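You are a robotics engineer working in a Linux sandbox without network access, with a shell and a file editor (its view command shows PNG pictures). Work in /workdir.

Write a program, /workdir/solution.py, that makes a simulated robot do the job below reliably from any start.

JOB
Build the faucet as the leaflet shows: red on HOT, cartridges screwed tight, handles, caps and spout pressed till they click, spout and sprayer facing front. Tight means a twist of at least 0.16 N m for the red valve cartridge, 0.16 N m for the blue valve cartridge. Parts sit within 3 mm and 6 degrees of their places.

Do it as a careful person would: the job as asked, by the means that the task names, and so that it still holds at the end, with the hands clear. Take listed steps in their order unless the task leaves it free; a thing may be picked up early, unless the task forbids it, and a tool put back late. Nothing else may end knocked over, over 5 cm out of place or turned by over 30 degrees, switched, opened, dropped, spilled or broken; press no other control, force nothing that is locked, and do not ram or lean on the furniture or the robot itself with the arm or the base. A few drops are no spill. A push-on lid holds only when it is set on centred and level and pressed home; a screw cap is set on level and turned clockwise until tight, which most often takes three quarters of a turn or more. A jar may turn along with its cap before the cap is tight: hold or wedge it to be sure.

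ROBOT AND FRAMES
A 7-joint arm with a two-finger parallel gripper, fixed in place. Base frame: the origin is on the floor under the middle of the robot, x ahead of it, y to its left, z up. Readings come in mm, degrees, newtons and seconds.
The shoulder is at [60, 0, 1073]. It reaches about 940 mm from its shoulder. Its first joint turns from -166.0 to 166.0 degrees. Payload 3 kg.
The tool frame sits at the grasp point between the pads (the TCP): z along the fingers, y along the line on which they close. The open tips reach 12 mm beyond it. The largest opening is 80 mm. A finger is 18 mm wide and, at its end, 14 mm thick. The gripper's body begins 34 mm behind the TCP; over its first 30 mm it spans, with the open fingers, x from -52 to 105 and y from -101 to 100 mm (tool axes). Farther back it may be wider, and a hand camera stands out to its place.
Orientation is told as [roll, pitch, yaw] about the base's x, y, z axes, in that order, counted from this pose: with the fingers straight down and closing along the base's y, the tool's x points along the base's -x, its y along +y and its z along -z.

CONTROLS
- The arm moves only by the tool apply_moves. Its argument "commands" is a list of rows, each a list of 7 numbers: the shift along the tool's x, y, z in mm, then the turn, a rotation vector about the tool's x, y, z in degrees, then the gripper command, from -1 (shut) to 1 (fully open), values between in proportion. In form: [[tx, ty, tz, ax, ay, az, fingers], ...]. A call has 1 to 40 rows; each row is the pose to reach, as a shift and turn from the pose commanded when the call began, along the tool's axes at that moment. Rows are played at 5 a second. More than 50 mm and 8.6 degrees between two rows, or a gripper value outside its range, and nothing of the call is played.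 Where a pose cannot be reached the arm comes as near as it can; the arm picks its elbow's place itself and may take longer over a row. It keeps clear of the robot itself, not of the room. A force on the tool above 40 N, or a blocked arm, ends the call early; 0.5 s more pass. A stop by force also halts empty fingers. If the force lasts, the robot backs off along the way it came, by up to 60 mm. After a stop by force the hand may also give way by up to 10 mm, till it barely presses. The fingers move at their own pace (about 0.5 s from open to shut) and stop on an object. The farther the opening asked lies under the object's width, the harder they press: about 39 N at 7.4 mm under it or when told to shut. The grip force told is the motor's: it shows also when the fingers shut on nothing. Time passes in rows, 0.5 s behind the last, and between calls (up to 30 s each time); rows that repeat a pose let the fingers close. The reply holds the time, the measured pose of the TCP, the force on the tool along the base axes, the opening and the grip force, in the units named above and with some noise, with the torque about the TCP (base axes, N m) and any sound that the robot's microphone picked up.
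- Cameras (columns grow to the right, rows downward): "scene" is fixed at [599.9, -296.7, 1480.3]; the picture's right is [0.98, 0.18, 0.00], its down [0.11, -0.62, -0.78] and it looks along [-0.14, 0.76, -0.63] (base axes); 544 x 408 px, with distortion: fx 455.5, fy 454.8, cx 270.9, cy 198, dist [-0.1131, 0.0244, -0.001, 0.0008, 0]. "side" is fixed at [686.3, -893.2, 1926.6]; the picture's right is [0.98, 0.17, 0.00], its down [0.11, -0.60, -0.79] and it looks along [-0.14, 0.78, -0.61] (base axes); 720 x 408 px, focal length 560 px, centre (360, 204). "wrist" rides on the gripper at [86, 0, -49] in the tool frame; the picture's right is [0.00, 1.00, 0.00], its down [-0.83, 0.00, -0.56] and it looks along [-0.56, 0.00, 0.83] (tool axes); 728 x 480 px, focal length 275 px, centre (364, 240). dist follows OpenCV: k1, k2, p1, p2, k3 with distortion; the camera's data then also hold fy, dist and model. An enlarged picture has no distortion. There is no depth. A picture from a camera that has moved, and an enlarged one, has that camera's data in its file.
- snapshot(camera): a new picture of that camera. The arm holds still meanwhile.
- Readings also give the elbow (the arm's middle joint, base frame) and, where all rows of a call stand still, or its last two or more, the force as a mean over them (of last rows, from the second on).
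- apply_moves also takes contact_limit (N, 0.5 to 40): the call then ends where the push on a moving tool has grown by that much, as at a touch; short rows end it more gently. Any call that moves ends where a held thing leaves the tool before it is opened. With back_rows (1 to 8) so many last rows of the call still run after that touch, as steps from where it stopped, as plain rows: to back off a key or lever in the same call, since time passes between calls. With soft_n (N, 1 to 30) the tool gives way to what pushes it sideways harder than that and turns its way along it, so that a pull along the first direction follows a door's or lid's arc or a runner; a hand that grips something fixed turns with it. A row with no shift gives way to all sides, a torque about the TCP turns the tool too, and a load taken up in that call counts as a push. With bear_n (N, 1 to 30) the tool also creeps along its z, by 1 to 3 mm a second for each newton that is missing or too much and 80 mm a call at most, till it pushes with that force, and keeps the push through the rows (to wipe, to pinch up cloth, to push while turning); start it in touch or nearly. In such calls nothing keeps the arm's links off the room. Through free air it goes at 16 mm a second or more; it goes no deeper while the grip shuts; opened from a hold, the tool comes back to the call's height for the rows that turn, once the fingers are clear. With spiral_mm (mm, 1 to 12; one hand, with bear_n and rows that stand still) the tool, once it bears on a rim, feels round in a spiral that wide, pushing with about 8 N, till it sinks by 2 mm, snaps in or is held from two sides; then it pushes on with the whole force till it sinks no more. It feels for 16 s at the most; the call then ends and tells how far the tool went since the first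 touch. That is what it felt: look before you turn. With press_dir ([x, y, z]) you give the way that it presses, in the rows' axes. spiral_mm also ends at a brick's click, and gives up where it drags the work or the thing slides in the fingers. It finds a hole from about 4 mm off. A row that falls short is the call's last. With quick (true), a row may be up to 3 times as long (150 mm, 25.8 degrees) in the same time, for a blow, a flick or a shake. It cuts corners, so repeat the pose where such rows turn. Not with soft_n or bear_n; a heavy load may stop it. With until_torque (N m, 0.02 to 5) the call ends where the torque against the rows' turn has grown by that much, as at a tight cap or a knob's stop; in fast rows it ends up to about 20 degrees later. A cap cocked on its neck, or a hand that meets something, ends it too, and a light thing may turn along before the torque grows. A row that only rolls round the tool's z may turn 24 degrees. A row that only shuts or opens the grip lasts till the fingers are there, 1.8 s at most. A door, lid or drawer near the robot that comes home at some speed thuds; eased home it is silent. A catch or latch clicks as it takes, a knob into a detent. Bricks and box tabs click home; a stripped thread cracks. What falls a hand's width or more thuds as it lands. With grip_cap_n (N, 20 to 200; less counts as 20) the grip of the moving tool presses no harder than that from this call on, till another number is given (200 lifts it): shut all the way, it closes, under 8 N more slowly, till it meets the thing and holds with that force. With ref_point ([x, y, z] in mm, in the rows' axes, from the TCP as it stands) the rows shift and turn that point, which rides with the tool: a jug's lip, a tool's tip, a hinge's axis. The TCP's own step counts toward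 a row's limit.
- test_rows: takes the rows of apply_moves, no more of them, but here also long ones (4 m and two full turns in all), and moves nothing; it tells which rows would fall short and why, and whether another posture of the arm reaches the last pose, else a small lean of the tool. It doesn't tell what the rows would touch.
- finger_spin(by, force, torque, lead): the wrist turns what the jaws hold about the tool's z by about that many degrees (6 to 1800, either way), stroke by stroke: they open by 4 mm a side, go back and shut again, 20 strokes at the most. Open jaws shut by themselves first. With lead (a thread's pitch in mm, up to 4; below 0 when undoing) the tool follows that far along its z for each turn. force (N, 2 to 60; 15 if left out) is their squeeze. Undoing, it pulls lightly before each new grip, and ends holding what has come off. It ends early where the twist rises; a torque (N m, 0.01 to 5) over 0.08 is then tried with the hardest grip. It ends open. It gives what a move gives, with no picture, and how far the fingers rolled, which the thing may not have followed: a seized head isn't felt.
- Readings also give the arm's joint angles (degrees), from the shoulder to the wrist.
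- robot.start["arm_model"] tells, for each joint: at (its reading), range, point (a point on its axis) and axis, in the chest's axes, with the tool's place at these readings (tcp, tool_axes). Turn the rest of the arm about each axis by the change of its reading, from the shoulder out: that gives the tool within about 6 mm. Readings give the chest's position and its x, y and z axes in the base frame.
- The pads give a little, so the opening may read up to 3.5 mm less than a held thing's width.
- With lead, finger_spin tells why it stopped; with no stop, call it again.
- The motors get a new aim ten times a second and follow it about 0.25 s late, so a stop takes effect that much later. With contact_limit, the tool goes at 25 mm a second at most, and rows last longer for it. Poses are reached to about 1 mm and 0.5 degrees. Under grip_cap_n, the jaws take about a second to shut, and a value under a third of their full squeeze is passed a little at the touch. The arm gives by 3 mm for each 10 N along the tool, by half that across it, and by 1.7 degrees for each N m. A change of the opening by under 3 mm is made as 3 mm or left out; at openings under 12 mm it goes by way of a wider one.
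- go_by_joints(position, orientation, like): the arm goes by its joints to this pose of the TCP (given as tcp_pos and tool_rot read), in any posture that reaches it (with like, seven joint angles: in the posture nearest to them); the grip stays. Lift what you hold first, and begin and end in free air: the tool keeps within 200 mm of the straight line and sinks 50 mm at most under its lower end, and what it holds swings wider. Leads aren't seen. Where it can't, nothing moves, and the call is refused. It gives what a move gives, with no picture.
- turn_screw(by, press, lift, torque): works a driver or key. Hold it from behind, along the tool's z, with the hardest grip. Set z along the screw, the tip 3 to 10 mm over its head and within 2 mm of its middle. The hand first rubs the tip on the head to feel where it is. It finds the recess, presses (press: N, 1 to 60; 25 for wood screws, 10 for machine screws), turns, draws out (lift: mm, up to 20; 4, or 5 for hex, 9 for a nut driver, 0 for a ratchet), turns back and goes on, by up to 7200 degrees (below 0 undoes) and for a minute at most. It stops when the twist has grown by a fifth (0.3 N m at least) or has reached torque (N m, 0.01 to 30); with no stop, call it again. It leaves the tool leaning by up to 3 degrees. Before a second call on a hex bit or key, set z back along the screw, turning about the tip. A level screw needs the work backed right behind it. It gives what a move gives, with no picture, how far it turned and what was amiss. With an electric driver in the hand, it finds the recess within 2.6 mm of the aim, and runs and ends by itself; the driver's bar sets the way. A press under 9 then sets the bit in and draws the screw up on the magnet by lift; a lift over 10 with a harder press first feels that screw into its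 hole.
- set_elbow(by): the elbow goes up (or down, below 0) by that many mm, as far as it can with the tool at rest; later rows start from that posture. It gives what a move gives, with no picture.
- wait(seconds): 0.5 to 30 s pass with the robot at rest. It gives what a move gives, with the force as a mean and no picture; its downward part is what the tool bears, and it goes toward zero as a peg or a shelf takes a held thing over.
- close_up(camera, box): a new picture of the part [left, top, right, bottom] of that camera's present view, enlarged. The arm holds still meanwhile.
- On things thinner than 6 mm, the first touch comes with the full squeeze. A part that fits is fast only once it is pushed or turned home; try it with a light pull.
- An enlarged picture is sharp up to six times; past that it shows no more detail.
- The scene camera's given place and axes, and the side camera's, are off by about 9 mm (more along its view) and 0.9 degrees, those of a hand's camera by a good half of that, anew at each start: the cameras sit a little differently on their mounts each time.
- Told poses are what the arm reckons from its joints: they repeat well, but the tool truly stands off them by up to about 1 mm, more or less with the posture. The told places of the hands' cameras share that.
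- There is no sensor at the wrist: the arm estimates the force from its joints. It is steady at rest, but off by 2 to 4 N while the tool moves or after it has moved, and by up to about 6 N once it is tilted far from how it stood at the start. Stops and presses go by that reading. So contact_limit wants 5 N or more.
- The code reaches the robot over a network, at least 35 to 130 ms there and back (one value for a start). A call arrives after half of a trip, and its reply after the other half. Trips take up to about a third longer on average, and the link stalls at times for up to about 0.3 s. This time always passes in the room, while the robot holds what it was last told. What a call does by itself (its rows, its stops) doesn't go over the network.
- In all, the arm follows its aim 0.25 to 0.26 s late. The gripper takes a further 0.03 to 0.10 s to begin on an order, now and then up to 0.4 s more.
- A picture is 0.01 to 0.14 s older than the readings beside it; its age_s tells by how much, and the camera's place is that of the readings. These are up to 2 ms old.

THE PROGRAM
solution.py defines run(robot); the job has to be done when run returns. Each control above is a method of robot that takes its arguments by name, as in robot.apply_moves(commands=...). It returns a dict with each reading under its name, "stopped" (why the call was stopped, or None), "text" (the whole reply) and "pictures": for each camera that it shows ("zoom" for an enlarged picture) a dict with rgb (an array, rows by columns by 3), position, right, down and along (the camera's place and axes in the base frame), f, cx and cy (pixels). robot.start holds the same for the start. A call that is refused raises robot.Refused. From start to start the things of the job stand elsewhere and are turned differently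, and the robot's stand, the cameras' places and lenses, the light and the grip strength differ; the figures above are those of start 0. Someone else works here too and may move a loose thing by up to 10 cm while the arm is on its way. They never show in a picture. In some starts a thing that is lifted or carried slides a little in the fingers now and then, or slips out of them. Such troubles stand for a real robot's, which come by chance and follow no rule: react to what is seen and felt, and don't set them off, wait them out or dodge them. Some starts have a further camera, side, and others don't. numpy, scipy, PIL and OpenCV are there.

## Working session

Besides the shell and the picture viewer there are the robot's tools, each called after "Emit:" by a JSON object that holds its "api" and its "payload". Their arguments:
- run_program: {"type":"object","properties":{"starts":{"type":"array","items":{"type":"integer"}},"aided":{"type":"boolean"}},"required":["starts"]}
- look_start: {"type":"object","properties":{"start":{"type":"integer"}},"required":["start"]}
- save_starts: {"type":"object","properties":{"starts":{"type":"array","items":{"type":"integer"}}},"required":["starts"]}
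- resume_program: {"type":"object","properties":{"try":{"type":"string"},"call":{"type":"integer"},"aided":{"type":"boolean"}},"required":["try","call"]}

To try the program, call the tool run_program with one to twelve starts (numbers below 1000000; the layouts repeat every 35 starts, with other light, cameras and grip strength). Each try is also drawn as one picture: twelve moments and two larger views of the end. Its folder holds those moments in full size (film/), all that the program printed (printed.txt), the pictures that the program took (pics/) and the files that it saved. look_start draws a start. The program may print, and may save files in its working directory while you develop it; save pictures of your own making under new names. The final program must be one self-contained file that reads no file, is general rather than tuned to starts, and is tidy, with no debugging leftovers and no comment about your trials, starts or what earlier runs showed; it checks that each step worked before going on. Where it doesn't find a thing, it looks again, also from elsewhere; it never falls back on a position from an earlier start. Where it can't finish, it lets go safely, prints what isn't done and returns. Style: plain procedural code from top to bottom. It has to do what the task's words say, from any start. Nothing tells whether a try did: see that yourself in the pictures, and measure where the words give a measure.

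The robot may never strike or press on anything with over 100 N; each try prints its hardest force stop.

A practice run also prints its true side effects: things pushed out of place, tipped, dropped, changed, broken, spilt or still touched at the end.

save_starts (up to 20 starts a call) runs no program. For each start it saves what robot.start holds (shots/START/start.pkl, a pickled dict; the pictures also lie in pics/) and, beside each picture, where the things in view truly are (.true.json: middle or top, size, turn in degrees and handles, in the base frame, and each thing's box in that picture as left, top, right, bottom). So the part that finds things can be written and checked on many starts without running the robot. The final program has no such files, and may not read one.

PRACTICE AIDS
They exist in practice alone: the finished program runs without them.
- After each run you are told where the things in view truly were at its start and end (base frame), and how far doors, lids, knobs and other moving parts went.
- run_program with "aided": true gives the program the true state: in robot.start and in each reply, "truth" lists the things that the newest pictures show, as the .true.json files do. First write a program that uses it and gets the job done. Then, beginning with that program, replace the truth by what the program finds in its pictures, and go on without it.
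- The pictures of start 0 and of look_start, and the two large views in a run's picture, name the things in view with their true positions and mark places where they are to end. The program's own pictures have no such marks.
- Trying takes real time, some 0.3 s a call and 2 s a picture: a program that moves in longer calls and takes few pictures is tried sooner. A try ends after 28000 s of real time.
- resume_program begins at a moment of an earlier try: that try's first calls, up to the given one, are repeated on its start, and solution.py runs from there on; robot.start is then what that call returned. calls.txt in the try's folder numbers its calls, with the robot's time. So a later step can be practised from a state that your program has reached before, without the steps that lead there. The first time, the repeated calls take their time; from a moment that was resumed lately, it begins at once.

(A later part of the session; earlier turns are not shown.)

```bash
cd /workdir && cat src/b_find.py
```

```text
# ---------------------------------------------------------------- finding things in a set of views

CELL, LAYER = 4, 8


def marks(view, spread):
    """How surely each pixel or one near it is dark, red, blue or brass, and whether it is clear of the hand."""
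    tints = cv2.GaussianBlur(view['tints'], (0, 0), 0.7)
    darkness = tints[..., DARK]
    ground = cv2.morphologyEx(cv2.medianBlur(darkness, 5), cv2.MORPH_OPEN, np.ones((61, 61), np.uint8))
    excess = tints - np.median(tints[darkness < np.percentile(darkness, 40)], 0)
    excess[..., DARK] = darkness - ground
    excess[..., RED] -= 0.7 * np.maximum(excess[..., BRASS], 0)
    sure = np.clip((excess - [0.35, 0.15, 0.2, 0.3]) / [0.4, 0.25, 0.25, 0.25], 0, 1)
    sure = cv2.dilate(sure.astype(np.float32), np.ones((spread, spread), np.uint8))
    return sure * view['clear'][..., None], view['clear'].astype(np.float32)


def grid(frame, half_x, half_y, z):
    x, y = np.meshgrid(np.arange(-half_x, half_x, CELL), np.arange(-half_y, half_y, CELL), indexing='ij')
    return point_of(frame, np.dstack([x, y, z + 0 * x]))


def mosaic(views, images, points):
    """The mean over the views of what their (image, weight) pairs show at a grid of points."""
    total = count = 0
    for view, (image, weight) in zip(views, images):
        at = (project(view, points)[0] - 0.5).astype(np.float32)
        total = total + cv2.remap(image, at, None, cv2.INTER_LINEAR)
        count = count + cv2.remap(weight, at, None, cv2.INTER_LINEAR)[..., None]
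    return total, count


def carve(views, frame, half_x, half_y, heights, spread=1):
    """A volume that tells for each cell how well the views agree on each tint there."""
    images = [marks(view, spread) for view in views]
    points = np.array([grid(frame, half_x, half_y, z) for z in heights])
    layers = [mosaic(views, images, layer) for layer in points]
    cells = np.array([(total / np.maximum(count, 2)) ** 2 for total, count in layers])
    return dict(cells=cells, points=points, frame=frame, bottom=heights[0])


def search(volume, shape, stances, count):
    """The likeliest poses of a shape in the volume. A stance is a rotation with the height of the origin."""
    rows = skin(shape, 3, 4, 25)
    rows = rows[rows[:, 3] < PLAIN]
    tints = rows[:, 3].astype(int)
    shares = (1 / np.bincount(tints)[tints] / len(set(tints))).astype(np.float32)
    centre = rows[:, :3].mean(0) * [1, 1, 0] + [0, 0, (rows[:, 2].min() + rows[:, 2].max()) / 2]
    pad = int(np.linalg.norm(rows[:, :3] - centre, axis=1).max() / CELL) + 2
    cells = {tint: np.pad(volume['cells'][..., tint], ((0, 0), (pad, pad), (pad, pad))) for tint in set(tints)}
    layers, width, depth = volume['cells'].shape[:3]
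    peaks = []
    for rot, height in stances:
        offsets = np.round(((rows[:, :3] - centre) @ rot.T)[:, :2] / CELL).astype(int) + pad
        levels = np.clip(np.round((rows[:, :3] @ rot[2] + height - volume['bottom']) / LAYER), 0, layers - 1).astype(int)
        score = sum(share * cells[tint][level, i:i + width, j:j + depth]
                    for share, tint, level, (i, j) in zip(shares, tints, levels, offsets))
        score = cv2.GaussianBlur(score, (0, 0), 0.8)
        for _ in range(count):
            i, j = np.unravel_index(score.argmax(), score.shape)
            turned = volume['frame'][1] @ rot
            place = volume['points'][0, i, j] + UP * (height - volume['bottom']) - (turned @ centre) * [1, 1, 0]
            peaks.append((score[i, j], (place, turned), place + turned @ centre))
            score[max(0, i - 8):i + 9, max(0, j - 8):j + 9] = 0
    chosen = []
    for score, pose, middle in sorted(peaks, key=lambda peak: -peak[0]):
        alike = [angle_between(pose[1][:, 1], other[1][:, 1]) + angle_between(pose[1][:, 2], other[1][:, 2]) < 30
                 for other, near in chosen if np.linalg.norm(middle - near) < 25]
        if score > 0.1 and not any(alike) and len(alike) < 4 and len(chosen) < count:
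            chosen.append((pose, middle))
    return [pose for pose, _ in chosen]


def find_body(views, frame, shape):
    """The pose of the faucet body, with what is built on it so far, or None."""
    volume = carve(views, frame, 520, 320, np.arange(-24, 132, LAYER), 7)
    deck = [solid([(0, 26, DARK), (28, 26, DARK), (28, 38, DARK), (0, 38, DARK)], (x, 0, 0)) for x in (-85, 15)]
    stances = [(yawed(yaw), height) for yaw in range(0, 360, 4) for height in (-24, -12, 0, 12, 24)]
    guesses = search(volume, [piece for piece in shape if piece['at'][1] == 0] + deck, stances, 6)
    fits = [fit(shape, pose, views, (8, 8, 8, 0, 0, 3), (14, 10, 7, 5, 4), (0, 0, 40)) for pose in guesses]
    pose, score = max(fits, key=lambda found: found[1], default=(None, 0))
    return pose if score > 0.16 else None


def find_board(views, body):
    """The pose of the kit board's top: its grey rectangle on the warmer table, y away from the robot."""
    images = [((view['tints'] - np.median(view['tints'], (0, 1))) * view['clear'][..., None], view['clear'])
              for view in views]
    images = [(image.astype(np.float32), weight.astype(np.float32)) for image, weight in images]
    best = (-1, None)
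    for yaw in np.arange(-40, 40, 1.5):
        frame = (body[0], yawed(bearing_of(body[0]) - 90 + yaw))
        points = grid(frame, 600, 340, -4)
        total, count = mosaic(views, images, points)
        grey = total[..., BLUE] / np.maximum(count[..., 0], 0.1)
        score = 0
        for axis, half, length in ((0, 420, 330), (1, 165, 840)):
            rise = np.clip(np.roll(grey, -2, axis) - np.roll(grey, 2, axis), -0.04, 0.04)
            rise = cv2.blur(rise, (length // CELL, 1) if axis == 0 else (1, length // CELL)) * length
            score = score + np.roll(rise, half // CELL, axis) - np.roll(rise, -(half // CELL), axis)
        score[np.linalg.norm(points - body[0], axis=2) > 170] = -1
        if score.max() > best[0]:
            best = score.max(), (points[np.unravel_index(score.argmax(), score.shape)] + 4 * UP, frame[1])
    return best[1]


def stances_of(kind, way):
    """The ways in which a kind of part may stand upright, lie, or rest askew against something."""
    if way == 'upright':
        step, tilts, rolls = (360 if kind['round'] else 6), [0], [0]
    elif kind['round']:
        step, tilts, rolls = 30, ([90] if way == 'lying' else [45, 135]), [0]
    elif way == 'lying':
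        step, tilts, rolls = 6, [90], [0, 180]
    elif kind is SPOUT:
        step, tilts, rolls = 12, [65, 78, 90, 105], [-20, 0, 20, 160, 180, 200]
    else:
        step, tilts, rolls = 15, [55, 73, 90, 107, 125], range(0, 360, 60)
    rots = [yawed(yaw) @ turn([0, tilt, 0]) @ yawed(roll) for yaw, tilt, roll in product(range(0, 360, step), tilts, rolls)]
    rots += [turn([180, 0, 0])] if kind['round'] and way == 'lying' else []
    return [(rot, -(kind['skin'] @ rot[2]).min()) for rot in rots]


def nearest_views(views, point, count):
    seen = [view for view in views if in_sight(view, project(view, point[None])[0])[0]]
    return sorted(seen, key=lambda view: project(view, point)[1] / view['f'])[:count]


def refit(kind, pose, views, reaches):
    """Fits a loose part that may lean any way."""
    slack = (8, 8, 3, 3, 3, 10) if not kind['round'] and pose[1][2, 2] > 0.98 else (8, 8, 5, 12, 12, 12)
    return fit(kind['shape'], pose, views, slack, reaches, kind['middle'])


def middle_of(thing):
    return point_of(thing['pose'], thing['kind']['middle'])


def likely_poses(kind, volume, views, count, levels):
    """Fitted poses of a kind with their scores; the search ends once so many clear ones are found."""
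    found, clear = [], []
    for way in ('upright', 'lying', 'askew') if len(levels) > 1 else ('upright', 'lying'):
        if len(clear) < count:
            stances = [(rot, height + level) for rot, height in stances_of(kind, way) for level in levels]
            for guess in search(volume, kind['shape'], stances, (4 if way == 'upright' else 10) + 2 * len(levels)):
                middle = point_of(guess, kind['middle'])
                if len(clear) < count and all(np.linalg.norm(middle - other) > 22 for other in clear):
                    pose, score = refit(kind, guess, nearest_views(views, middle, 4), (12, 9, 6, 4, 3, 2.5))
                    score += 0.1 * (pose[1][2, 2] > 0.98)
                    if score > 0.35:
                        found.append((pose, score))
                    if score > 0.8:
                        clear.append(point_of(pose, kind['middle']))
    return found


def still_there(thing, views):
    kind = thing['kind']
    pose, score = fit(kind['shape'], thing['pose'], nearest_views(views, middle_of(thing), 4), (2, 2, 2, 1, 1, 1), (4, 3, 2.5),
                      kind['middle'])
    return score > 0.5 and max(apart(pose, thing['pose'])) < 4


def is_near(thing, others):
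    return any(np.linalg.norm(middle_of(thing) - middle_of(other)) < 17 for other in others)


def find_parts(views, volume, wanted, kept, refuted, levels):
    """Things (kind and pose) for as many of the wanted kinds as the views show, beginning with the kept ones.

    levels are the heights over the board on which the things may rest.
    """
    things, missing = [], [kind['name'] for kind in wanted]
    for rank in range(-1, 5):
        kinds = {kind['name']: kind for kind in wanted if kind['rank'] == rank and kind['name'] in missing}.values()
        found = [dict(kind=kind, pose=pose, score=score, rise=50) for kind in kinds
                 for pose, score in likely_poses(kind, volume, views, missing.count(kind['name']) + len(refuted), levels)]
        for thing in kept if rank < 0 else sorted(found, key=lambda each: -each['score']):
            barred = things + [other for other in refuted if other['kind'] is thing['kind']]
            if thing['kind']['name'] in missing and not is_near(thing, barred):
                things.append(thing)
                missing.remove(thing['kind']['name'])
                blank(volume, blocks_of(thing['kind']['shape'], thing['pose']))
    return things


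def blank(volume, blocks):
    """Takes what the blocks explain out of the volume."""
    lit = volume['cells'].max(3) > 0.02
    lit[lit] = gaps(volume['points'][lit], blocks) < 7
    volume['cells'][lit] = 0
```

```bash
cd /workdir && cat src/c_plan.py
```

```text
# ---------------------------------------------------------------- room and reach

SHOULDER = np.array([60., 0., 1073.])
TOOL_DOWN = np.diag([-1., 1., -1.])
GAP = 6
APPROACH = 45
SWING_RISE = 6
REAR = 192

# The kit board's stands: x, y, radius, height.
STANDS = [(-240, 80, 13, 14), (240, 80, 13, 14), (-350, 120, 20, 34), (340, 100, 15, 20)]

# Balls (x, y, z, radius) round the palm, the camera and the wrist, in the tool's frame.
PALM = np.array([(x, y, -34, 4) for x in (-21, 0, 21) for y in np.linspace(-100, 100, 11)]
                + [(0, y, -72, 36) for y in np.linspace(-72, 72, 5)] + [(-36, y, -60, 23) for y in (-25, 0, 25)]
                + [(92, 0, -63, 23), (70, 0, -78, 19), (45, 0, -88, 19)] + [(0, 0, z, 51) for z in (-135, -170, -210, -250)])

# Balls (back from the wrist, to its right, radius) round the forearm.
FOREARM = np.array([(0, 0, 58), (0, 80, 58), (70, 85, 46), (135, 65, 49), (200, 20, 62), (270, 0, 62)])


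def bearing_of(point):
    return np.degrees(np.arctan2(point[1], point[0] - SHOULDER[0]))


def radius_of(point):
    return np.hypot(point[0] - SHOULDER[0], point[1])


def at_bearing(bearing, radius, height):
    return SHOULDER * [1, 1, 0] + yawed(bearing) @ [radius, 0, height]


def pointing(yaw, tilt=0):
    """The fingers down with the camera looking towards yaw; a tilt below 0 lifts its view."""
    return yawed(yaw) @ TOOL_DOWN @ turn([0, tilt, 0])


def backed(pose, by):
    return shifted(pose, -by * pose[1][:, 2])


def hand_balls(opening):
    finger = [(x, y, z, 0) for x in (-9, 9) for y, z in ((0, 12), (14, 12), (0, 0), (14, 0), (0, -15), (18, -15), (26, -26))]
    finger = np.array(finger + [(0, 7, z, 7) for z in (5, -6, -17)]) + [0, opening / 2, 0, 0]
    return np.vstack([finger, finger * [1, -1, 1, 1], PALM])


def block(pose, middle, half, radius=0):
    """An obstacle: a box whose upright edges are grown by a radius, so also a cylinder."""
    return np.r_[point_of(pose, middle), pose[1].ravel(), half, radius]


def blocks_of(shape, pose):
    blocks = []
    for piece in shape:
        for bottom, top, radius in piece['drums']:
            blocks.append(block(chain(pose, (piece['at'], piece['axes'].T)), (0, 0, (top + bottom) / 2),
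                                (0, 0, (top - bottom) / 2), radius))
    return blocks


def body_blocks(shape, body):
    return [block(body, (0, 0, 11.2), (175, 55, 11.2)), block(body, (POST, 0, 29), (100, 0, 7.3), 31)] + blocks_of(shape, body)


def board_blocks(board, rear):
    """The board with its stands, the table under it, the leaflet that leans behind rear and the wall on the left."""
    leaflet = chain(board, (np.array([0, rear, -12]), turn([-25, 0, 0])))
    return ([block(board, (0, 0, -6), (420, 165, 6)), block(board, (0, 150, -62), (900, 370, 50)),
             block(leaflet, (15, 20, 150), (435, 20, 150)), block(board, (-650, 0, 300), (100, 900, 600))]
            + [block(board, (x, y, height / 2), (0, 0, height / 2), radius) for x, y, radius, height in STANDS])


def gaps(points, blocks):
    """How far each point is from the nearest block, below 0 inside one; exact up to 60 mm."""
    flat, nearest = points.reshape(-1, 3), np.full(points.size // 3, 125.)
    for each in blocks:
        near = np.flatnonzero(((flat - each[:3]) ** 2).sum(1) < (np.linalg.norm(each[12:15]) + each[15] + 125) ** 2)
        x, y, z = (abs((flat[near] - each[:3]) @ each[3:12].reshape(3, 3)) - each[12:15]).T
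        side = np.hypot(np.maximum(x, 0), np.maximum(y, 0)) + np.minimum(np.maximum(x, y), 0) - each[15]
        gap = np.hypot(np.maximum(side, 0), np.maximum(z, 0)) + np.minimum(np.maximum(side, z), 0)
        nearest[near] = np.minimum(nearest[near], gap)
    return nearest.reshape(points.shape[:-1])


def postures(places, rots):
    """How the arm stands at tool poses: points on its forearm, its stretch, and its last three joints' angles."""
    along = rots[:, :, 2]
    flange = places - 207 * along
    forearm = unit(flange - SHOULDER) - 0.6 * UP
    for _ in range(3):
        out = unit(forearm - along * (forearm * along).sum(1, keepdims=True))
        wrist = flange - 88 * out
        span = np.linalg.norm(wrist - SHOULDER, axis=1, keepdims=True)
        ahead = unit(wrist - SHOULDER)
        above = unit(UP - ahead * ahead[:, 2:])
        bend = np.arccos(np.clip((392.8 ** 2 + span ** 2 - 326.6 ** 2) / (2 * 392.8 * span), -1, 1))
        forearm = ahead * np.cos(bend + 0.211) - above * np.sin(bend + 0.211)
    upward = ahead * np.sin(bend + 0.211) + above * np.cos(bend + 0.211)
    links = wrist[:, None] - FOREARM[:, :1] * forearm[:, None] + FOREARM[:, 1:2] * np.cross(along, out)[:, None]
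    twist = np.degrees(np.arctan2((along * np.cross(ahead, above)).sum(1), -(along * upward).sum(1)))
    pitch = np.degrees(np.arccos(np.clip((along * forearm).sum(1), -1, 1)))
    roll = np.degrees(np.arctan2((out * rots[:, :, 1]).sum(1), -(out * rots[:, :, 0]).sum(1)))
    return links, span[:, 0], twist, pitch, (roll + 225) % 360 - 225


def strain(places, rots, balls, blocks):
    """How awkward each tool pose is for the arm and the room round it; infinite where it can't be taken."""
    links, span, twist, pitch, roll = postures(places, rots)
    cost = np.maximum(span - 690, 0) * 0.6 + np.maximum(25 - pitch, 0) + np.maximum(abs(roll + 45) - 135, 0) * 0.4
    able = (span < 714) & (span > 240) & (abs(twist) < 115) & (pitch > 10) & (pitch < 150) & (abs(roll + 45) < 156)
    cost[~able] = np.inf
    points = places[able, None] + balls[:, :3] @ rots[able].transpose(0, 2, 1)
    room = np.c_[gaps(points, blocks) - balls[:, 3], gaps(links[able], blocks) - FOREARM[:, 2]]
    tight = np.maximum(1 - room / (14 + np.r_[balls[:, 3], FOREARM[:, 2]] ** 0.5 * 4), 0) ** 2
    least = room.min(1, initial=99)
    cost[able] += np.where(least < 0, np.inf, 2 * tight.sum(1) + 20 * tight.max(1, initial=0) + 150 * np.maximum(1.5 - least, 0))
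    return cost


def strain_of(poses, balls, blocks):
    return strain(np.array([pose[0] for pose in poses]), np.array([pose[1] for pose in poses]), balls, blocks)


# ---------------------------------------------------------------- choosing grasps

def round_grasps(height, ways):
    """Rows of tool poses all round a part's axis. A way is a lean, a skew about the fingers and how far aside and back."""
    rows = []
    for lean, skew, aside, back in ways:
        rots = [pointing(spin, lean) @ yawed(skew) for spin in range(0, 360, 15)]
        cost = abs(back - 3) * (1.5 + 2 * abs(np.sin(np.radians(lean)))) + 3 * abs(aside)
        rows.append(([(height * UP + rot @ [aside, 0, -back], rot) for rot in rots], cost))
    return rows


def spout_grasps():
    spots = [(arc_point(angle), turn([angle, 0, 0]), abs(angle - 60) * 0.15) for angle in np.arange(7.5, 175, 15)]
    spots += [(height * UP, np.eye(3), 15) for height in (100, 130)]
    leans = np.r_[-142.5:-30:7.5, 37.5:150:7.5]
    ways = list(product(range(0, 360, 30), leans, [1])) + list(product((0, 180), leans, [4.5]))
    return [([backed((place, tube @ pointing(spin, lean)), back)], cost + abs(abs(lean) - 90) / 10 + abs(spin % 180 - 90) * 0.3 + back)
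            for place, tube, cost in spots for spin, lean, back in ways]


def sprayer_grasps():
    ways = list(product([95], (90, 270), range(-60, 61, 5), [3]))
    ways += product((50, 65, 80), range(0, 360, 15), np.r_[-120:-30:7.5, 37.5:121:7.5], (1, 5))
    return [([backed((height * UP, pointing(spin, lean)), back)], 0 if height == 95 else 10 + back)
            for height, spin, lean, back in ways]


def make_grip(kind, width, rows, exact):
    """Tool poses in a part's frame that close on one width, in rows that hold it alike, with a cost for each row."""
    places, rots = (np.array([[pose[i] for pose in row] for row, _ in rows]) for i in (0, 1))
    balls = hand_balls(width + 2 * GAP)
    points = places[:, :1] + balls[:, :3] @ rots[:, 0].transpose(0, 2, 1)
    free = (gaps(points, blocks_of(kind['shape'], (np.zeros(3), np.eye(3)))) - balls[:, 3]).min(1) > 1.5
    own = np.array([cost for _, cost in rows]) + (0 if exact else 40)
    return dict(width=width, exact=exact, places=places[free], rots=rots[free], own=own[free])


def round_grips(kind):
    width, length = kind['width'], kind['skin'][:, 2].max()
    square = [(lean, 0, 0, back) for lean, back in product(np.arange(-180, 180, 7.5), (0.5, 3, 5.5, 8, 10.5))
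              if back * abs(np.sin(np.radians(lean))) < 6.5]
    grips = [make_grip(kind, width, round_grasps(kind['middle'][2], square), True)]
    for skew in (0, 30, 60, 90):
        ways = product((-120, -105, -90, -75, -60, 60, 75, 90, 105, 120), {skew, -skew}, (-4, 0, 4), (width / 5, width / 5 + 3))
        height = length / 2 if skew else kind['middle'][2]
        grips.append(make_grip(kind, yawed(skew)[0] @ [width, -length, 0], round_grasps(height, ways), False))
    if 'stem' in kind:
        grips.append(make_grip(kind, kind['stem'][1], round_grasps(kind['stem'][0], square[::2]), False))
    return grips


def grips_of(kind):
    """The exact grip with which a kind of part is fitted, and after it the rough ones that serve only to move it."""
    if 'grips' not in kind and kind['round']:
        kind['grips'] = round_grips(kind)
    elif 'grips' not in kind:
        kind['grips'] = [make_grip(kind, kind['width'], spout_grasps() if kind is SPOUT else sprayer_grasps(), True)]
    return kind['grips']


def stop_costs(width, places, rots, rise, blocks):
    """The cost of tool poses at which a part is taken or left, with the ways back along the tool and up."""
    lean = np.degrees(np.arccos(np.clip(-rots[:, 2, 2], -1, 1)))
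    cost = np.where(lean < 78, 0.25 * lean + 0.004 * lean ** 2 + 0.02 * abs(postures(places, rots)[4]), np.inf)
    balls = hand_balls(width + 2 * GAP)
    for back, up, weight in ((0, 0, 1), (APPROACH, 0, 0.3), (0, rise, 0.3), (APPROACH / 2, 0, 0.01), (0, rise / 2, 0.01)):
        left = np.isfinite(cost)
        cost[left] += weight * strain(places[left] - back * rots[left, :, 2] + up * UP, rots[left], balls, blocks)
    return cost


def grasp_costs(grip, pose, rise, blocks):
    places, rots = point_of(pose, grip['places']).reshape(-1, 3), (pose[1] @ grip['rots']).reshape(-1, 3, 3)
    return stop_costs(grip['width'], places, rots, rise, blocks).reshape(grip['places'].shape[:2])


def take_costs(grip, thing, blocks):
    return grasp_costs(grip, thing['pose'], thing['rise'], blocks) + grip['own'][:, None]


def site_costs(grip, site, blocks):
    return grasp_costs(grip, site['pose'], site['hover'], blocks).min(1)


def grasp_of(grip, row, column):
    return dict(width=grip['width'], exact=grip['exact'], pose=(grip['places'][row, column], grip['rots'][row, column]))


def home_site(kind, body, x, yaw=0):
    """Where a part goes on the body: its pose once it has slid down, and the rises over that to meet and to aim."""
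    return dict(pose=chain(body, (np.array([x, 0, kind['rest']]), yawed(yaw))), x=x, final=yaw == 0, cost=0,
                entry=kind['entry'] - kind['rest'], hover=kind['hover'] - kind['rest'])


def board_sites(kind, board, blocks):
    """Free spots on the board where a part may lie, and a round one stand."""
    spots = point_of(board, [(x, y, 0) for x in range(-360, 361, 20) for y in range(-100, 121, 20)])
    merit = np.minimum(gaps(spots + 20 * UP, blocks[2:]), 100) - 0.1 * abs(np.array([radius_of(spot) for spot in spots]) - 560)
    lying = stances_of(kind, 'lying')
    stances = stances_of(kind, 'upright') + lying[:12:2] if kind['round'] else lying[::5]
    sites = []
    for _ in range(3):
        spot = spots[merit.argmax()]
        merit[np.linalg.norm(spots - spot, axis=1) < 130] = -999
        for rot, height in stances:
            pose = spot + height * UP - rot @ kind['middle'] * [1, 1, 0], rot
            points = point_of(pose, kind['skin'])
            if gaps(points, blocks[2:]).min() > 15 and (abs(point_of(inverse(board), points))[:, :2] < [420, 165]).all():
                sites.append(dict(pose=pose, x=None, final=False, cost=40 * (rot[2, 2] < 0.5), hover=30))
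    return sites


def plan_move(thing, sites, blocks, whim, then=()):
    """The cheapest way to take a thing to one of the sites: its cost, the grasp and the site.

    whim is the size of random costs that make a second go differ from the first.
    then lists the sites of which one is to be reached by the next move.
    """
    grips = grips_of(thing['kind'])
    takes = [take_costs(grip, thing, blocks) for grip in (grips if then else grips[:1])]
    takes = [take + whim * np.random.random((len(take), 1)) + whim * np.random.random(take.shape[1]) for take in takes]
    later = np.min([site_costs(grips[0], site, blocks) + site['cost'] for site in then], 0) + grips[0]['own'] if then else 0
    best = dict(cost=np.inf)
    for site in sites if any(np.isfinite(take.min()) for take in takes) else []:
        onward = min((site_costs(grips[0], site, blocks) + later).min(), 400) + 30 if then else 0
        for grip, take in zip(grips, takes):
            costs = take.min(1) + site['cost'] + onward
            open_rows = costs < best['cost']
            costs[open_rows] += site_costs(dict(grip, places=grip['places'][open_rows], rots=grip['rots'][open_rows]), site, blocks)
            if costs.min() < best['cost']:
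                best = dict(cost=costs.min(), grasp=grasp_of(grip, costs.argmin(), take[costs.argmin()].argmin()), site=site)
    return best


def swung(pose, pivot, angle):
    return pivot + yawed(angle) @ (pose[0] - pivot), yawed(angle) @ pose[1]


def plan_swing(thing, blocks, outcome):
    """The cheapest way to swing a tall part round in its stand; outcome gives the cost that follows from its new pose."""
    kind = thing['kind']
    grip = grips_of(kind)[0]
    pivot = point_of(thing['pose'], kind['stand'] / 2 * UP)
    best = dict(cost=np.inf)
    for way in (30, -30):
        costs = 0
        for angle in range(0, 7 * way, way):
            pose = swung(thing['pose'], pivot, angle)
            costs = np.maximum(costs, take_costs(grip, dict(pose=pose, rise=SWING_RISE), blocks)[:, 0])
            if not np.isfinite(costs.min()) or gaps(point_of(pose, kind['skin']), blocks[2:4]).min() < 8:
                break
            cost = costs.min() + abs(angle) / 10 + outcome(pose) if angle else np.inf
            if cost < best['cost']:
                best = dict(cost=cost, grasp=grasp_of(grip, costs.argmin(), 0), pivot=pivot, angle=angle)
    return best


# ---------------------------------------------------------------- choosing ways

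def coordinates(pose, roll):
    """A tool pose as position, yaw and lean, with the yaw wound as the wrist's roll has it."""
    lean = swing(-UP, pose[1][:, 2])
    yaw = turn_of(lean.T @ pose[1] @ TOOL_DOWN)[2]
    near = bearing_of(pose[0]) - roll
    return np.r_[pose[0], (yaw - near + 180) % 360 - 180 + near, turn_of(lean)]


def through(stations, step):
    """Tool poses along straight lines through stations, given as coordinates."""
    poses = []
    for a, b in zip(stations, stations[1:]):
        count = int(np.ceil(max(np.linalg.norm((b - a)[:3]) / step, (abs(b - a)[3] + np.linalg.norm((b - a)[4:])) / 7.5)))
        poses += [(q[:3], turn(q[4:]) @ pointing(q[3])) for q in np.linspace(a, b, count + 1)[1:]]
    return poses


def way_out(station, balls, blocks):
    """A station beside the given one, or that itself, from which the hand can rise freely."""
    def hardship(side):
        top = np.r_[at_bearing(bearing_of(side), min(radius_of(side), 680), side[2] + 210), side[3:]]
        return strain_of(through([station, side, np.r_[side[:2], side[2] + 60, side[3:]], top], 12), balls, blocks).max()

    steps = [np.r_[yawed(angle) @ [length, 0, 15], 0, 0, 0, 0] for length in (35, 70, 110) for angle in range(0, 360, 45)]
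    return min([station] + [station + step for step in steps], key=hardship)


def best_way(ends, inner, balls, blocks):
    """The stations of a clear way between the ends that rises from the inner stations, low and short where that can be."""
    best = np.inf, None
    for rise, radius in sorted(product((0, 35, 80, 140, 210, 290), (990, 680, 540, 450)), key=lambda way: way[0] - way[1] / 5):
        detour = (rise + (990 - radius) / 5) * 0.05
        if detour < best[0]:
            height = max(inner[0][2], inner[1][2]) + rise
            raised = [np.r_[q[:2], height, q[3:]] for q in inner]
            drawn = [np.r_[at_bearing(bearing_of(q), min(radius_of(q), radius), height), q[3:]] for q in inner]
            for middle in ([raised[0], *drawn, raised[1]], drawn):
                stations = [ends[0], inner[0], *middle, inner[1], ends[1]]
                poses = through(stations, 18)
                cost = strain_of(poses[1:] + poses[-1:], balls, blocks) if poses else np.zeros(1)
                best = min(best, (cost.max() + 0.1 * cost.sum() + detour, stations), key=lambda each: each[0])
    return best[1]


def plan_route(start, roll, goal, balls, blocks):
    """Tool poses from start to goal that keep clear of the blocks."""
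    ends = [coordinates(start, roll), coordinates(goal, postures(goal[0][None], goal[1][None])[4][0])]
    stations = best_way(ends, ends, balls, blocks) or best_way(ends, [way_out(end, balls, blocks) for end in ends], balls, blocks)
    if not stations:
        raise Trouble('there is no clear way for the hand')
    return through(stations, 32)
```

```bash
cd /workdir && cat src/d_move.py src/e_look.py
```

```text
# ---------------------------------------------------------------- moving the hand
# A job is a dict with the robot, its last readings and all that is known of the kit.

def note(job, reply):
    rot = Rotation.from_euler('xyz', reply['tool_rot'], degrees=True).as_matrix() @ TOOL_DOWN
    job.update(reading=reply, tool=(np.array(reply['tcp_pos'], float), rot))
    job['snaps'] += sum('snap' in line or 'click' in line for line in reply['text'].splitlines() if line.startswith('heard'))


def call(job, control, **arguments):
    """Runs a control and tells why it stopped early, if it did."""
    reply = getattr(job['robot'], control)(**arguments)
    note(job, reply)
    log_call(job, control, arguments)  # dev
    if job['held'] and reply['grip_width'] < 3:
        name, job['held'] = job['held']['kind']['name'], None
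        raise Trouble(f'the {name} slipped out of the fingers')
    return reply['stopped']


def play(job, poses, **options):
    """Moves the tool through poses, one a row, and tells why it stopped early, if it did."""
    while poses:
        rows = []
        for pose in poses[:40]:
            shift, rot = chain(inverse(job['tool']), pose)
            if np.linalg.norm(turn_of(rot)) > 150:
                break
            rows.append([*shift, *turn_of(rot), job['opening'] / 40 - 1])
        stopped = call(job, 'apply_moves', commands=np.array(rows).tolist(), **options)
        if stopped or 'bear_n' in options:
            return stopped
        if 'out of reach' in job['reading']['text'] and max(apart(job['tool'], poses[len(rows) - 1])) > 3:
            raise Trouble('the arm fell short')
        poses = poses[len(rows):]
        poses = line(job['tool'], poses[0], 32) + poses[1:] if poses else []
    return None


def apart(a, b):
    """The distance and the angle between two poses."""
    return np.linalg.norm(a[0] - b[0]), np.linalg.norm(turn_of(a[1].T @ b[1]))


def line(start, goal, step):
    distance, angle = apart(start, goal)
    shares = np.linspace(0, 1, 2 + int(max(distance / step, angle / 7.5)))[1:]
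    return [(start[0] + share * (goal[0] - start[0]), start[1] @ turn(share * turn_of(start[1].T @ goal[1]))) for share in shares]


def follow(job, poses, **options):
    stopped = play(job, poses, **options)
    if stopped:
        raise Trouble(f'the hand was stopped: {stopped}')


def go(job, pose, step=15, **options):
    follow(job, line(job['tool'], pose, step), **options)


def close_in(job, goal, point, **options):
    """Comes down to goal, steering so that a point in the tool's frame comes in on its line.

    A joint shows its play whenever it turns round, so the hand keeps sinking while it is steered.
    """
    go(job, shifted(goal, 18 * UP), 8, **options)
    for left in np.arange(12, -1, -1.5):
        miss = point_of(goal, point) - point_of(job['tool'], point)
        if left < 12 and np.hypot(*miss[:2]) < 0.35:
            return go(job, shifted(job['tool'], miss[2] * UP), 3, **options)
        go(job, shifted(job['tool'], miss * [0.6, 0.6, 1] + left * UP), 3, **options)
    return None


def set_fingers(job, opening):
    if opening != job['opening']:
        job['opening'] = opening
        play(job, [job['tool']] * 2)


def bear(job, force, rows, **options):
    """Pushes straight down with a force for a while, then eases off."""
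    play(job, [job['tool']] * rows, bear_n=force, press_dir=(-job['tool'][1][2]).tolist(), **options)
    pushed = job['tool']
    play(job, [shifted(pushed, 0.3 * (force - 3) * UP)] * 2)
    return pushed


def assembly(job):
    """The body's shape with all that is built on it."""
    return BODY + [piece for kind, x in job['built'] for piece in moved(kind['shape'], [x, 0, kind['home']])]


def obstacles(job, but=()):
    """All known blocks; the first two are the board and the table."""
    blocks = board_blocks(job['board'], job['rear']) if job['board'] else []
    blocks += body_blocks(assembly(job), job['body']) if job['body'] else []
    return blocks + [each for thing in job['things'] if not any(thing is other for other in but)
                     for each in blocks_of(thing['kind']['shape'], thing['pose'])]


def load_balls(job):
    """Balls round the hand and what it holds, in the tool's frame."""
    if not job['held']:
        return hand_balls(job['opening'])
    points = point_of(job['held']['pose'], skin(job['held']['kind']['shape'], 3, 6, 25)[:, :3])
    return np.vstack([hand_balls(job['reading']['grip_width']), np.c_[points, np.full(len(points), 4)]])


def raise_elbow(job):
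    """Brings the elbow back over the line from the shoulder to the wrist, where the planning expects it."""
    wrist = postures(job['tool'][0][None], job['tool'][1][None])[0][0, 0]
    aside = (job['reading']['elbow'] - SHOULDER) @ unit(np.cross(UP, wrist - SHOULDER))
    log('   elbow aside', round(aside)) if abs(aside) > 60 else 0  # dev
    if abs(aside) > 60:
        call(job, 'set_elbow', by=150)


def travel(job, goal):
    follow(job, plan_route(job['tool'], job['reading']['joint angles'][6], goal, load_balls(job), obstacles(job)))
    raise_elbow(job)
# ---------------------------------------------------------------- looking

def look(job, point=None, size=0, name='wrist'):
    """A view of a camera without the hand, enlarged to a ball round a point if one is given."""
    lens = job['lenses'][name]
    if point is None:
        picture = job['robot'].snapshot(camera=name)['pictures'][name]
    else:
        place, rot = chain(job['tool'] if name == 'wrist' else (np.zeros(3), np.eye(3)), lens['pose'])
        pixel, depth = project(dict(lens, place=place, axes=rot.T), point)
        half = np.clip(size * lens['f'] / depth * lens['frame'] / lens['frame'][1], lens['frame'] / 12, lens['frame'] / 2)
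        pixel = np.clip(pixel, half, lens['frame'] - half)
        box = np.round(np.r_[pixel - half, pixel + half]).astype(int).tolist()
        picture = job['robot'].close_up(camera=name, box=box)['pictures']['zoom']
    balls = hand_balls(job['reading']['grip_width']) + [0, 0, 0, 0.7 if name == 'wrist' else 3]
    fingers, palm = balls[:-len(PALM)], balls[-len(PALM):]
    groups = [fingers[(fingers[:, 1] * side > 0) & (abs(fingers[:, 2] - z) < 16)] for side in (1, -1) for z in (0, -25)]
    groups += [palm[palm[:, 2] > -100], palm[palm[:, 2] < -100]] if name != 'wrist' else []
    groups = [np.c_[point_of(job['tool'], group[:, :3]), group[:, 3]] for group in groups]
    return screened(dict(make_view(picture, lens['mount']), tool=job['tool']), groups)


def viewpoints(job, point, size, but=()):
    """Two tool poses from which the hand camera sees a ball round a point from different sides."""
    eye, axes = job['lenses']['wrist']['pose']
    poses, costs = [], []
    for yaw in range(-90, 181, 30):
        for tilt in (0, -15):
            for distance in np.array([125, 180, 250, 330]) + 1.2 * size:
                for off in (0, 18):
                    rot = pointing(bearing_of(point) + yaw, tilt)
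                    poses.append((point - rot @ (eye + distance * turn([0, off, 0]) @ axes[:, 2]), rot))
                    costs.append(0.12 * distance + 0.03 * abs(yaw) + 0.2 * off)
    blocks = obstacles(job, but)
    costs = costs + 2 * strain_of(poses, load_balls(job) + [0, 0, 0, 12], obstacles(job))
    rays = np.array([point_of(pose, eye) for pose in poses]) - point
    if but:
        sight = point + rays[:, None] * np.linspace(0.2, 1, 16)[:, None]
        costs += np.maximum(25 - gaps(sight, blocks[2:]).min(1), 0)
    first = costs.argmin()
    second = (costs + np.maximum(50 - np.array([angle_between(ray, rays[first]) for ray in rays]), 0)).argmin()
    if not np.isfinite(costs[first]):
        raise Trouble('there is no place to look from')
    return [poses[first], poses[second]]


def look_round(job, point, size, but=()):
    views = []
    for pose in viewpoints(job, point, size, but):
        travel(job, pose)
        views.append(look(job, point, size + 22))
    return views


def scan(job, stations):
    """Whole views from stations (bearing, radius, height, tilt), raised where something is in the way."""
    views = []
    for bearing, radius, height, tilt in stations:
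        poses = [(at_bearing(bearing, radius - lift / 3, height + lift), pointing(bearing, tilt)) for lift in (0, 50, 100, 170)]
        free = np.isfinite(strain_of(poses, load_balls(job) + [0, 0, 0, 20], obstacles(job)))
        if free.any():
            travel(job, poses[free.argmax()])
            views.append(behind(look(job), [in_hand(job)] if job['held'] else []))
    return views


def in_hand(job):
    return dict(job['held'], pose=chain(job['tool'], job['held']['pose']))


def calibrate(job, body):
    """Fits the hand camera's mount, and the body with it, to close views from several sides; None if they disagree."""
    post = point_of(body, (POST, 0, 45))
    views = []
    for yaw, tilt, height in ((-90, 0, 150), (-30, -25, 140), (0, 20, 230), (40, -20, 200), (90, 15, 140)):
        radius = min(radius_of(post) - 20, 700 - 3 * max(tilt, 0))
        rot = pointing(bearing_of(post) + yaw, tilt)
        high, low = ((at_bearing(bearing_of(post), radius, body[0][2] + z), rot) for z in (290, height))
        for pose in (shifted(job['tool'], (high[0][2] - job['tool'][0][2]) * UP), high, low):
            travel(job, pose)
        views.append(look(job, post, 120))
    go(job, high, 32)
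    pose, score = fit(BODY, body, views, (8, 8, 8, 0, 0, 2), (12, 10, 8, 5, 3, 2, 1.2, 1), mount_slack=(6, 6, 6, 0.6, 0.6, 0.6))
    log('calibrate', pose[0].round(1), round(score, 2), views[0]['mount'].round(2))  # dev
    return pose if score > 0.35 else None


def first_look(job):
    """Finds the body and the board on the table that the scene camera looks at, and calibrates the hand camera."""
    place, rot = job['lenses']['scene']['pose']
    bearing = bearing_of(place + rot[:, 2] * (750 - place[2]) / rot[2, 2])
    set_fingers(job, 80)
    go(job, shifted(job['tool'], max(1110 - job['tool'][0][2], 0) * UP), 32)
    for offset, radius in ((0, 390), (12, 480), (-45, 420), (45, 420)):
        job['lenses']['wrist']['mount'][:] = 0
        frame = at_bearing(bearing + offset, 620, 750), yawed(bearing + offset - 90)
        views = scan(job, [(bearing + offset + side, radius, 1110, -5) for side in (-30, -5, 20)])
        body = find_body(views, frame, BODY)
        body = body and calibrate(job, body)
        if body:
            views += scan(job, far_stations(body))
            # The brass parts look alike from both ends; the holder and the dots tell which way round the body is.
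            job['body'] = max((body, chain(body, (np.array([2. * POST, 0, 0]), yawed(180)))),
                              key=lambda pose: fit(BODY, pose, views, (0,) * 6, (3,))[1])
            job['board'] = find_board(views, job['body'])
            return views
    raise Trouble('the faucet body is not to be seen')


def far_stations(body):
    return [(bearing_of(body[0]) + side, min(radius_of(body[0]), 680) - 30, 1060, 0) for side in (20, 0, -20)]


def list_parts(job, views, refuted=()):
    """Replaces the list of loose things by what the views show, but for finds that a closer look has refuted."""
    wanted = [kind for kind, _ in STEPS[len(job['built']):]]
    if job['held']:
        del wanted[[kind is job['held']['kind'] for kind in wanted].index(True)]
    levels = (-3,) if job['surveys'] == 0 else (-12, 0, 22, 36)
    kept = [thing for thing in job['things'] if still_there(thing, views)]
    volume = carve(views, shifted(job['board'], 40 * job['board'][1][:, 1]), 580, 272, np.arange(-12, 228, LAYER))
    blank(volume, body_blocks(assembly(job), job['body']))
    job['things'] = find_parts(views, volume, wanted, kept, refuted, levels)
    job['surveys'] += 1
    log_things(job)  # dev


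def survey(job, refuted=()):
    """Looks over the whole board again, each time from somewhat different places."""
    bearing = bearing_of(job['board'][0]) + (0, 9, -9)[job['surveys'] % 3]
    stations = [(bearing + side, (390, 450, 420)[job['surveys'] % 3], 1090, 0) for side in (-32, 0, 32)]
    if not job['held']:
        set_fingers(job, 80)
    views = scan(job, stations + far_stations(job['body']))
    body, score = fit(assembly(job), job['body'], views, (1, 1, 0, 0, 0, 0.3), (4, 3))
    if score < 0.35 or max(apart(body, job['body'])) > 2:
        body = find_body(views, job['board'], assembly(job))
        if body is None:
            raise Trouble('the faucet body is not to be seen')
        job['body'] = np.r_[body[0][:2], job['body'][0][2]], body[1]
        list_parts(job, views, refuted)
        measure_body(job)
    else:
        list_parts(job, views, refuted)


def firm_shape(job):
    """The assembly with edges only on the parts that have no play."""
    return BODY + [piece for kind, x in job['built']
                   for piece in moved(plain(kind['shape']) if kind['joint'] == 'loose' else kind['shape'], [x, 0, kind['home']])]


def measure_body(job):
    """Corrects the body's pose from close views of both its ends."""
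    views = [view for x in (HOT, COLD) for view in look_round(job, point_of(job['body'], (x, 0, 60)), 70)]
    views = [behind(view, [dict(job['held'], pose=chain(view['tool'], job['held']['pose']))]) for view in views] if job['held'] else views
    job['body'], score = fit(firm_shape(job), job['body'], views, (5, 5, 0, 0, 0, 2), (6, 4, 3, 2, 1.2))
    log('measure_body', job['body'][0].round(1), round(score, 2))  # dev


def unhidden(job, view, thing):
    depth = project(view, middle_of(thing))[1]
    return behind(view, [other for other in job['things'] if other is not thing
                         and project(view, point_of(other['pose'], other['kind']['skin']))[1].mean() < depth])


def fit_loose(kind, views, guesses):
    """The best fit of a loose part from the guesses, with its score."""
    best = guesses[0], 0
    for guess in guesses:
        if best[1] < 0.75:
            best = max(best, refit(kind, guess, views, (9, 6, 4, 2.5, 1.5)), key=lambda found: found[1])
    pose, score = best
    if kind['round']:
        middle, axis = point_of(pose, kind['middle']), pose[1][:, 2]
        if angle_between(axis, UP) < 12:
            flat = fit(kind['shape'], (middle - kind['middle'], np.eye(3)), views, (3, 3, 3, 0, 0, 0), (3, 2, 1.5))
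            pose, score = flat if flat[1] > score - 0.06 else best
        # With one of its cross axes level, a round part offers grasps whose fingers are level too.
        axis = pose[1][:, 2]
        level = unit(np.cross(UP, axis if abs(axis[2]) < 0.999 else pose[0] - SHOULDER))
        level = unit(level - axis * (level @ axis))
        pose = pose[0], np.array([np.cross(level, axis), level, axis]).T
    return pose, score


def inspect(job, thing):
    """Corrects a loose thing's pose from two close views, and tells whether it is there and no other kind of part."""
    kind, middle = thing['kind'], middle_of(thing)
    set_fingers(job, 80)
    views = [unhidden(job, view, thing) for view in look_round(job, middle, kind['size'], [thing])]
    if kind['round']:
        rots = [rot for way in ('upright', 'lying') for rot, _ in stances_of(kind, way)]
        rots += [yawed(yaw) @ turn([0, 28, 0]) for yaw in range(0, 360, 90)]
    else:
        rots = [thing['pose'][1] @ yawed(roll) for roll in (range(30, 360, 30) if kind is SPRAYER else (-12, 12))]
    pose, score = fit_loose(kind, views, [thing['pose']] + [(middle - rot @ kind['middle'], rot) for rot in rots])
    log_fit(job, 'inspect', dict(thing, pose=pose), views, score, pose[1][:, 2].round(2))  # dev
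    for rival in {each['name']: each for each, _ in STEPS if each is not kind and abs(each['width'] - kind['width']) < 2}.values():
        guesses = [(point_of(pose, kind['middle']) - rot @ rival['middle'], rot) for rot in [pose[1]] + rots[:1 if score > 0.6 else None]]
        log('   rival', rival['name'], round(fit_loose(rival, views, guesses)[1], 2)) if kind['round'] and rival['round'] else 0  # dev
        if kind['round'] and rival['round'] and fit_loose(rival, views, guesses)[1] > score + 0.03:
            return False
    # The collar is the same either way up.
    pose = chain(pose, (2 * kind['middle'], turn([0, 180, 0]))) if kind is COLLAR and pose[1][2, 2] < -0.3 else pose
    thing['pose'] = pose if score > 0.36 else thing['pose']
    return score > 0.36


def confirm(job, thing):
    """Checks in a new view that the thing is still where it was seen."""
    kind = thing['kind']
    view = unhidden(job, look(job, middle_of(thing), kind['size'] + 15), thing)
    pose, score = fit(kind['shape'], thing['pose'], [view], (1.5, 1.5, 0.5, 1, 1, 1), (4, 2.5, 1.5), kind['middle'])
    log_fit(job, 'confirm', dict(thing, pose=pose), [view], score)  # dev
    if score < 0.25 or np.linalg.norm(point_of(pose, kind['middle']) - middle_of(thing)) > 3.5:
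        raise Trouble(f"the {kind['name']} is no longer where it was seen")


def measure_hold(job, views):
    """Corrects the pose of the held part in the hand; it may have slid or swung between the pads."""
    held, tool = job['held'], job['tool']
    kind = held['kind']
    slack = (2, 0.3, 2, 0.7, 3, 0.7) if kind['round'] else (2, 0.4, 2, 2, 3, 1.5)
    down = unit(-tool[1][2] * [1, 0, 1])
    slides = [0 * down, 7 * down, 14 * down, 21 * down, 6 * down[::-1] * [1, 0, -1], 6 * down[::-1] * [-1, 0, 1]]
    best = held['pose'], 0
    for slide, tilt in [(slide, tilt) for tilt in (0, 10, -10, 25, -25, 45, -45) for slide in slides]:
        if best[1] < 0.8 * held['score']:
            guess = chain(tool, chain((slide, turn([0, tilt if kind['round'] else tilt / 2, 0])), held['pose']))
            reaches = (6, 4, 2.5, 1.5, 1, 0.8) if kind['size'] > 20 else (3, 2, 1.5, 1, 0.8)
            pose, score = fit(kind['shape'], guess, views, slack, reaches, inverse(held['pose'])[0], tool[1])
            score -= 0.1 * any((*slide, tilt)) + 0.1 * apart(chain(inverse(tool), pose), held['pose'])[1] / kind['size']
            best = max(best, (chain(inverse(tool), pose), score), key=lambda found: found[1])
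    log('   hold moved', np.round(apart(best[0], held['pose']), 1))  # dev
    if best[1] > 0.2:
        held.update(pose=best[0], score=min(best[1], 0.7))
    log_fit(job, 'hold', in_hand(job), views, best[1])  # dev


def measure_site(job, view, x):
    """Corrects the body's position from a close view of one of its places, and tells whether it shows there."""
    shape = [piece for piece in firm_shape(job) if piece['at'][0] == x]
    pose, score = fit(shape, job['body'], [view], (1.5, 1.5, 0, 0, 0, 0), (4, 2.5, 1.5, 1, 0.8))
    log('   site moved', (pose[0] - job['body'][0]).round(2), round(score, 2))  # dev
    log_view('site', shape, pose, [view])  # dev
    there = score > 0.25 and apart(pose, job['body'])[0] < 4
    job['body'] = pose if there else job['body']
    return there


def scene_views(job, point):
    """An enlarged view of the scene camera, aligned on the body, or none where the body doesn't show well."""
    view = look(job, point, 170, 'scene')
    score = fit(firm_shape(job), job['body'], [behind(view, [in_hand(job)])], (0,) * 6, (4, 3, 2, 1.5),
                mount_slack=(2, 2, 2, 0.1, 0.1, 0.1))[1]
    log('   scene', round(score, 2))  # dev
    return [view] if score > 0.35 else []


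def seated(job, thing, x, height):
    """Whether a close view shows the part upright at its place on the body, at a height and facing front."""
    kind = thing['kind']
    home = chain(job['body'], (np.array([x, 0, height]), np.eye(3)))
    shape = kind['shape'] + moved(plain([piece for piece in assembly(job) if piece['at'][0] == x]), [-x, 0, -height])
    views = [look(job, point_of(home, kind['middle']), kind['size'] + 15)]
    for wide in (False, True):
        views += look_round(job, point_of(home, kind['middle']), kind['size']) if wide else []
        pose, score = fit(shape, home, views, (0.7, 0.7, 3, 1, 1, 3), (5, 3, 2, 1.2))
        off, rot = chain(inverse(home), pose)
        log_fit(job, 'seated', dict(thing, pose=pose), views, score, off.round(1), turn_of(rot).round(1))  # dev
        tilt = angle_between(rot[:, 2], UP) if kind['round'] else apart(pose, home)[1]
        if score > (0.15 if wide and kind['joint'] == 'loose' else 0.3) and np.hypot(*off[:2]) < 2.8 and abs(off[2]) < 2.6 and tilt < 5:
            return True
    return False
```

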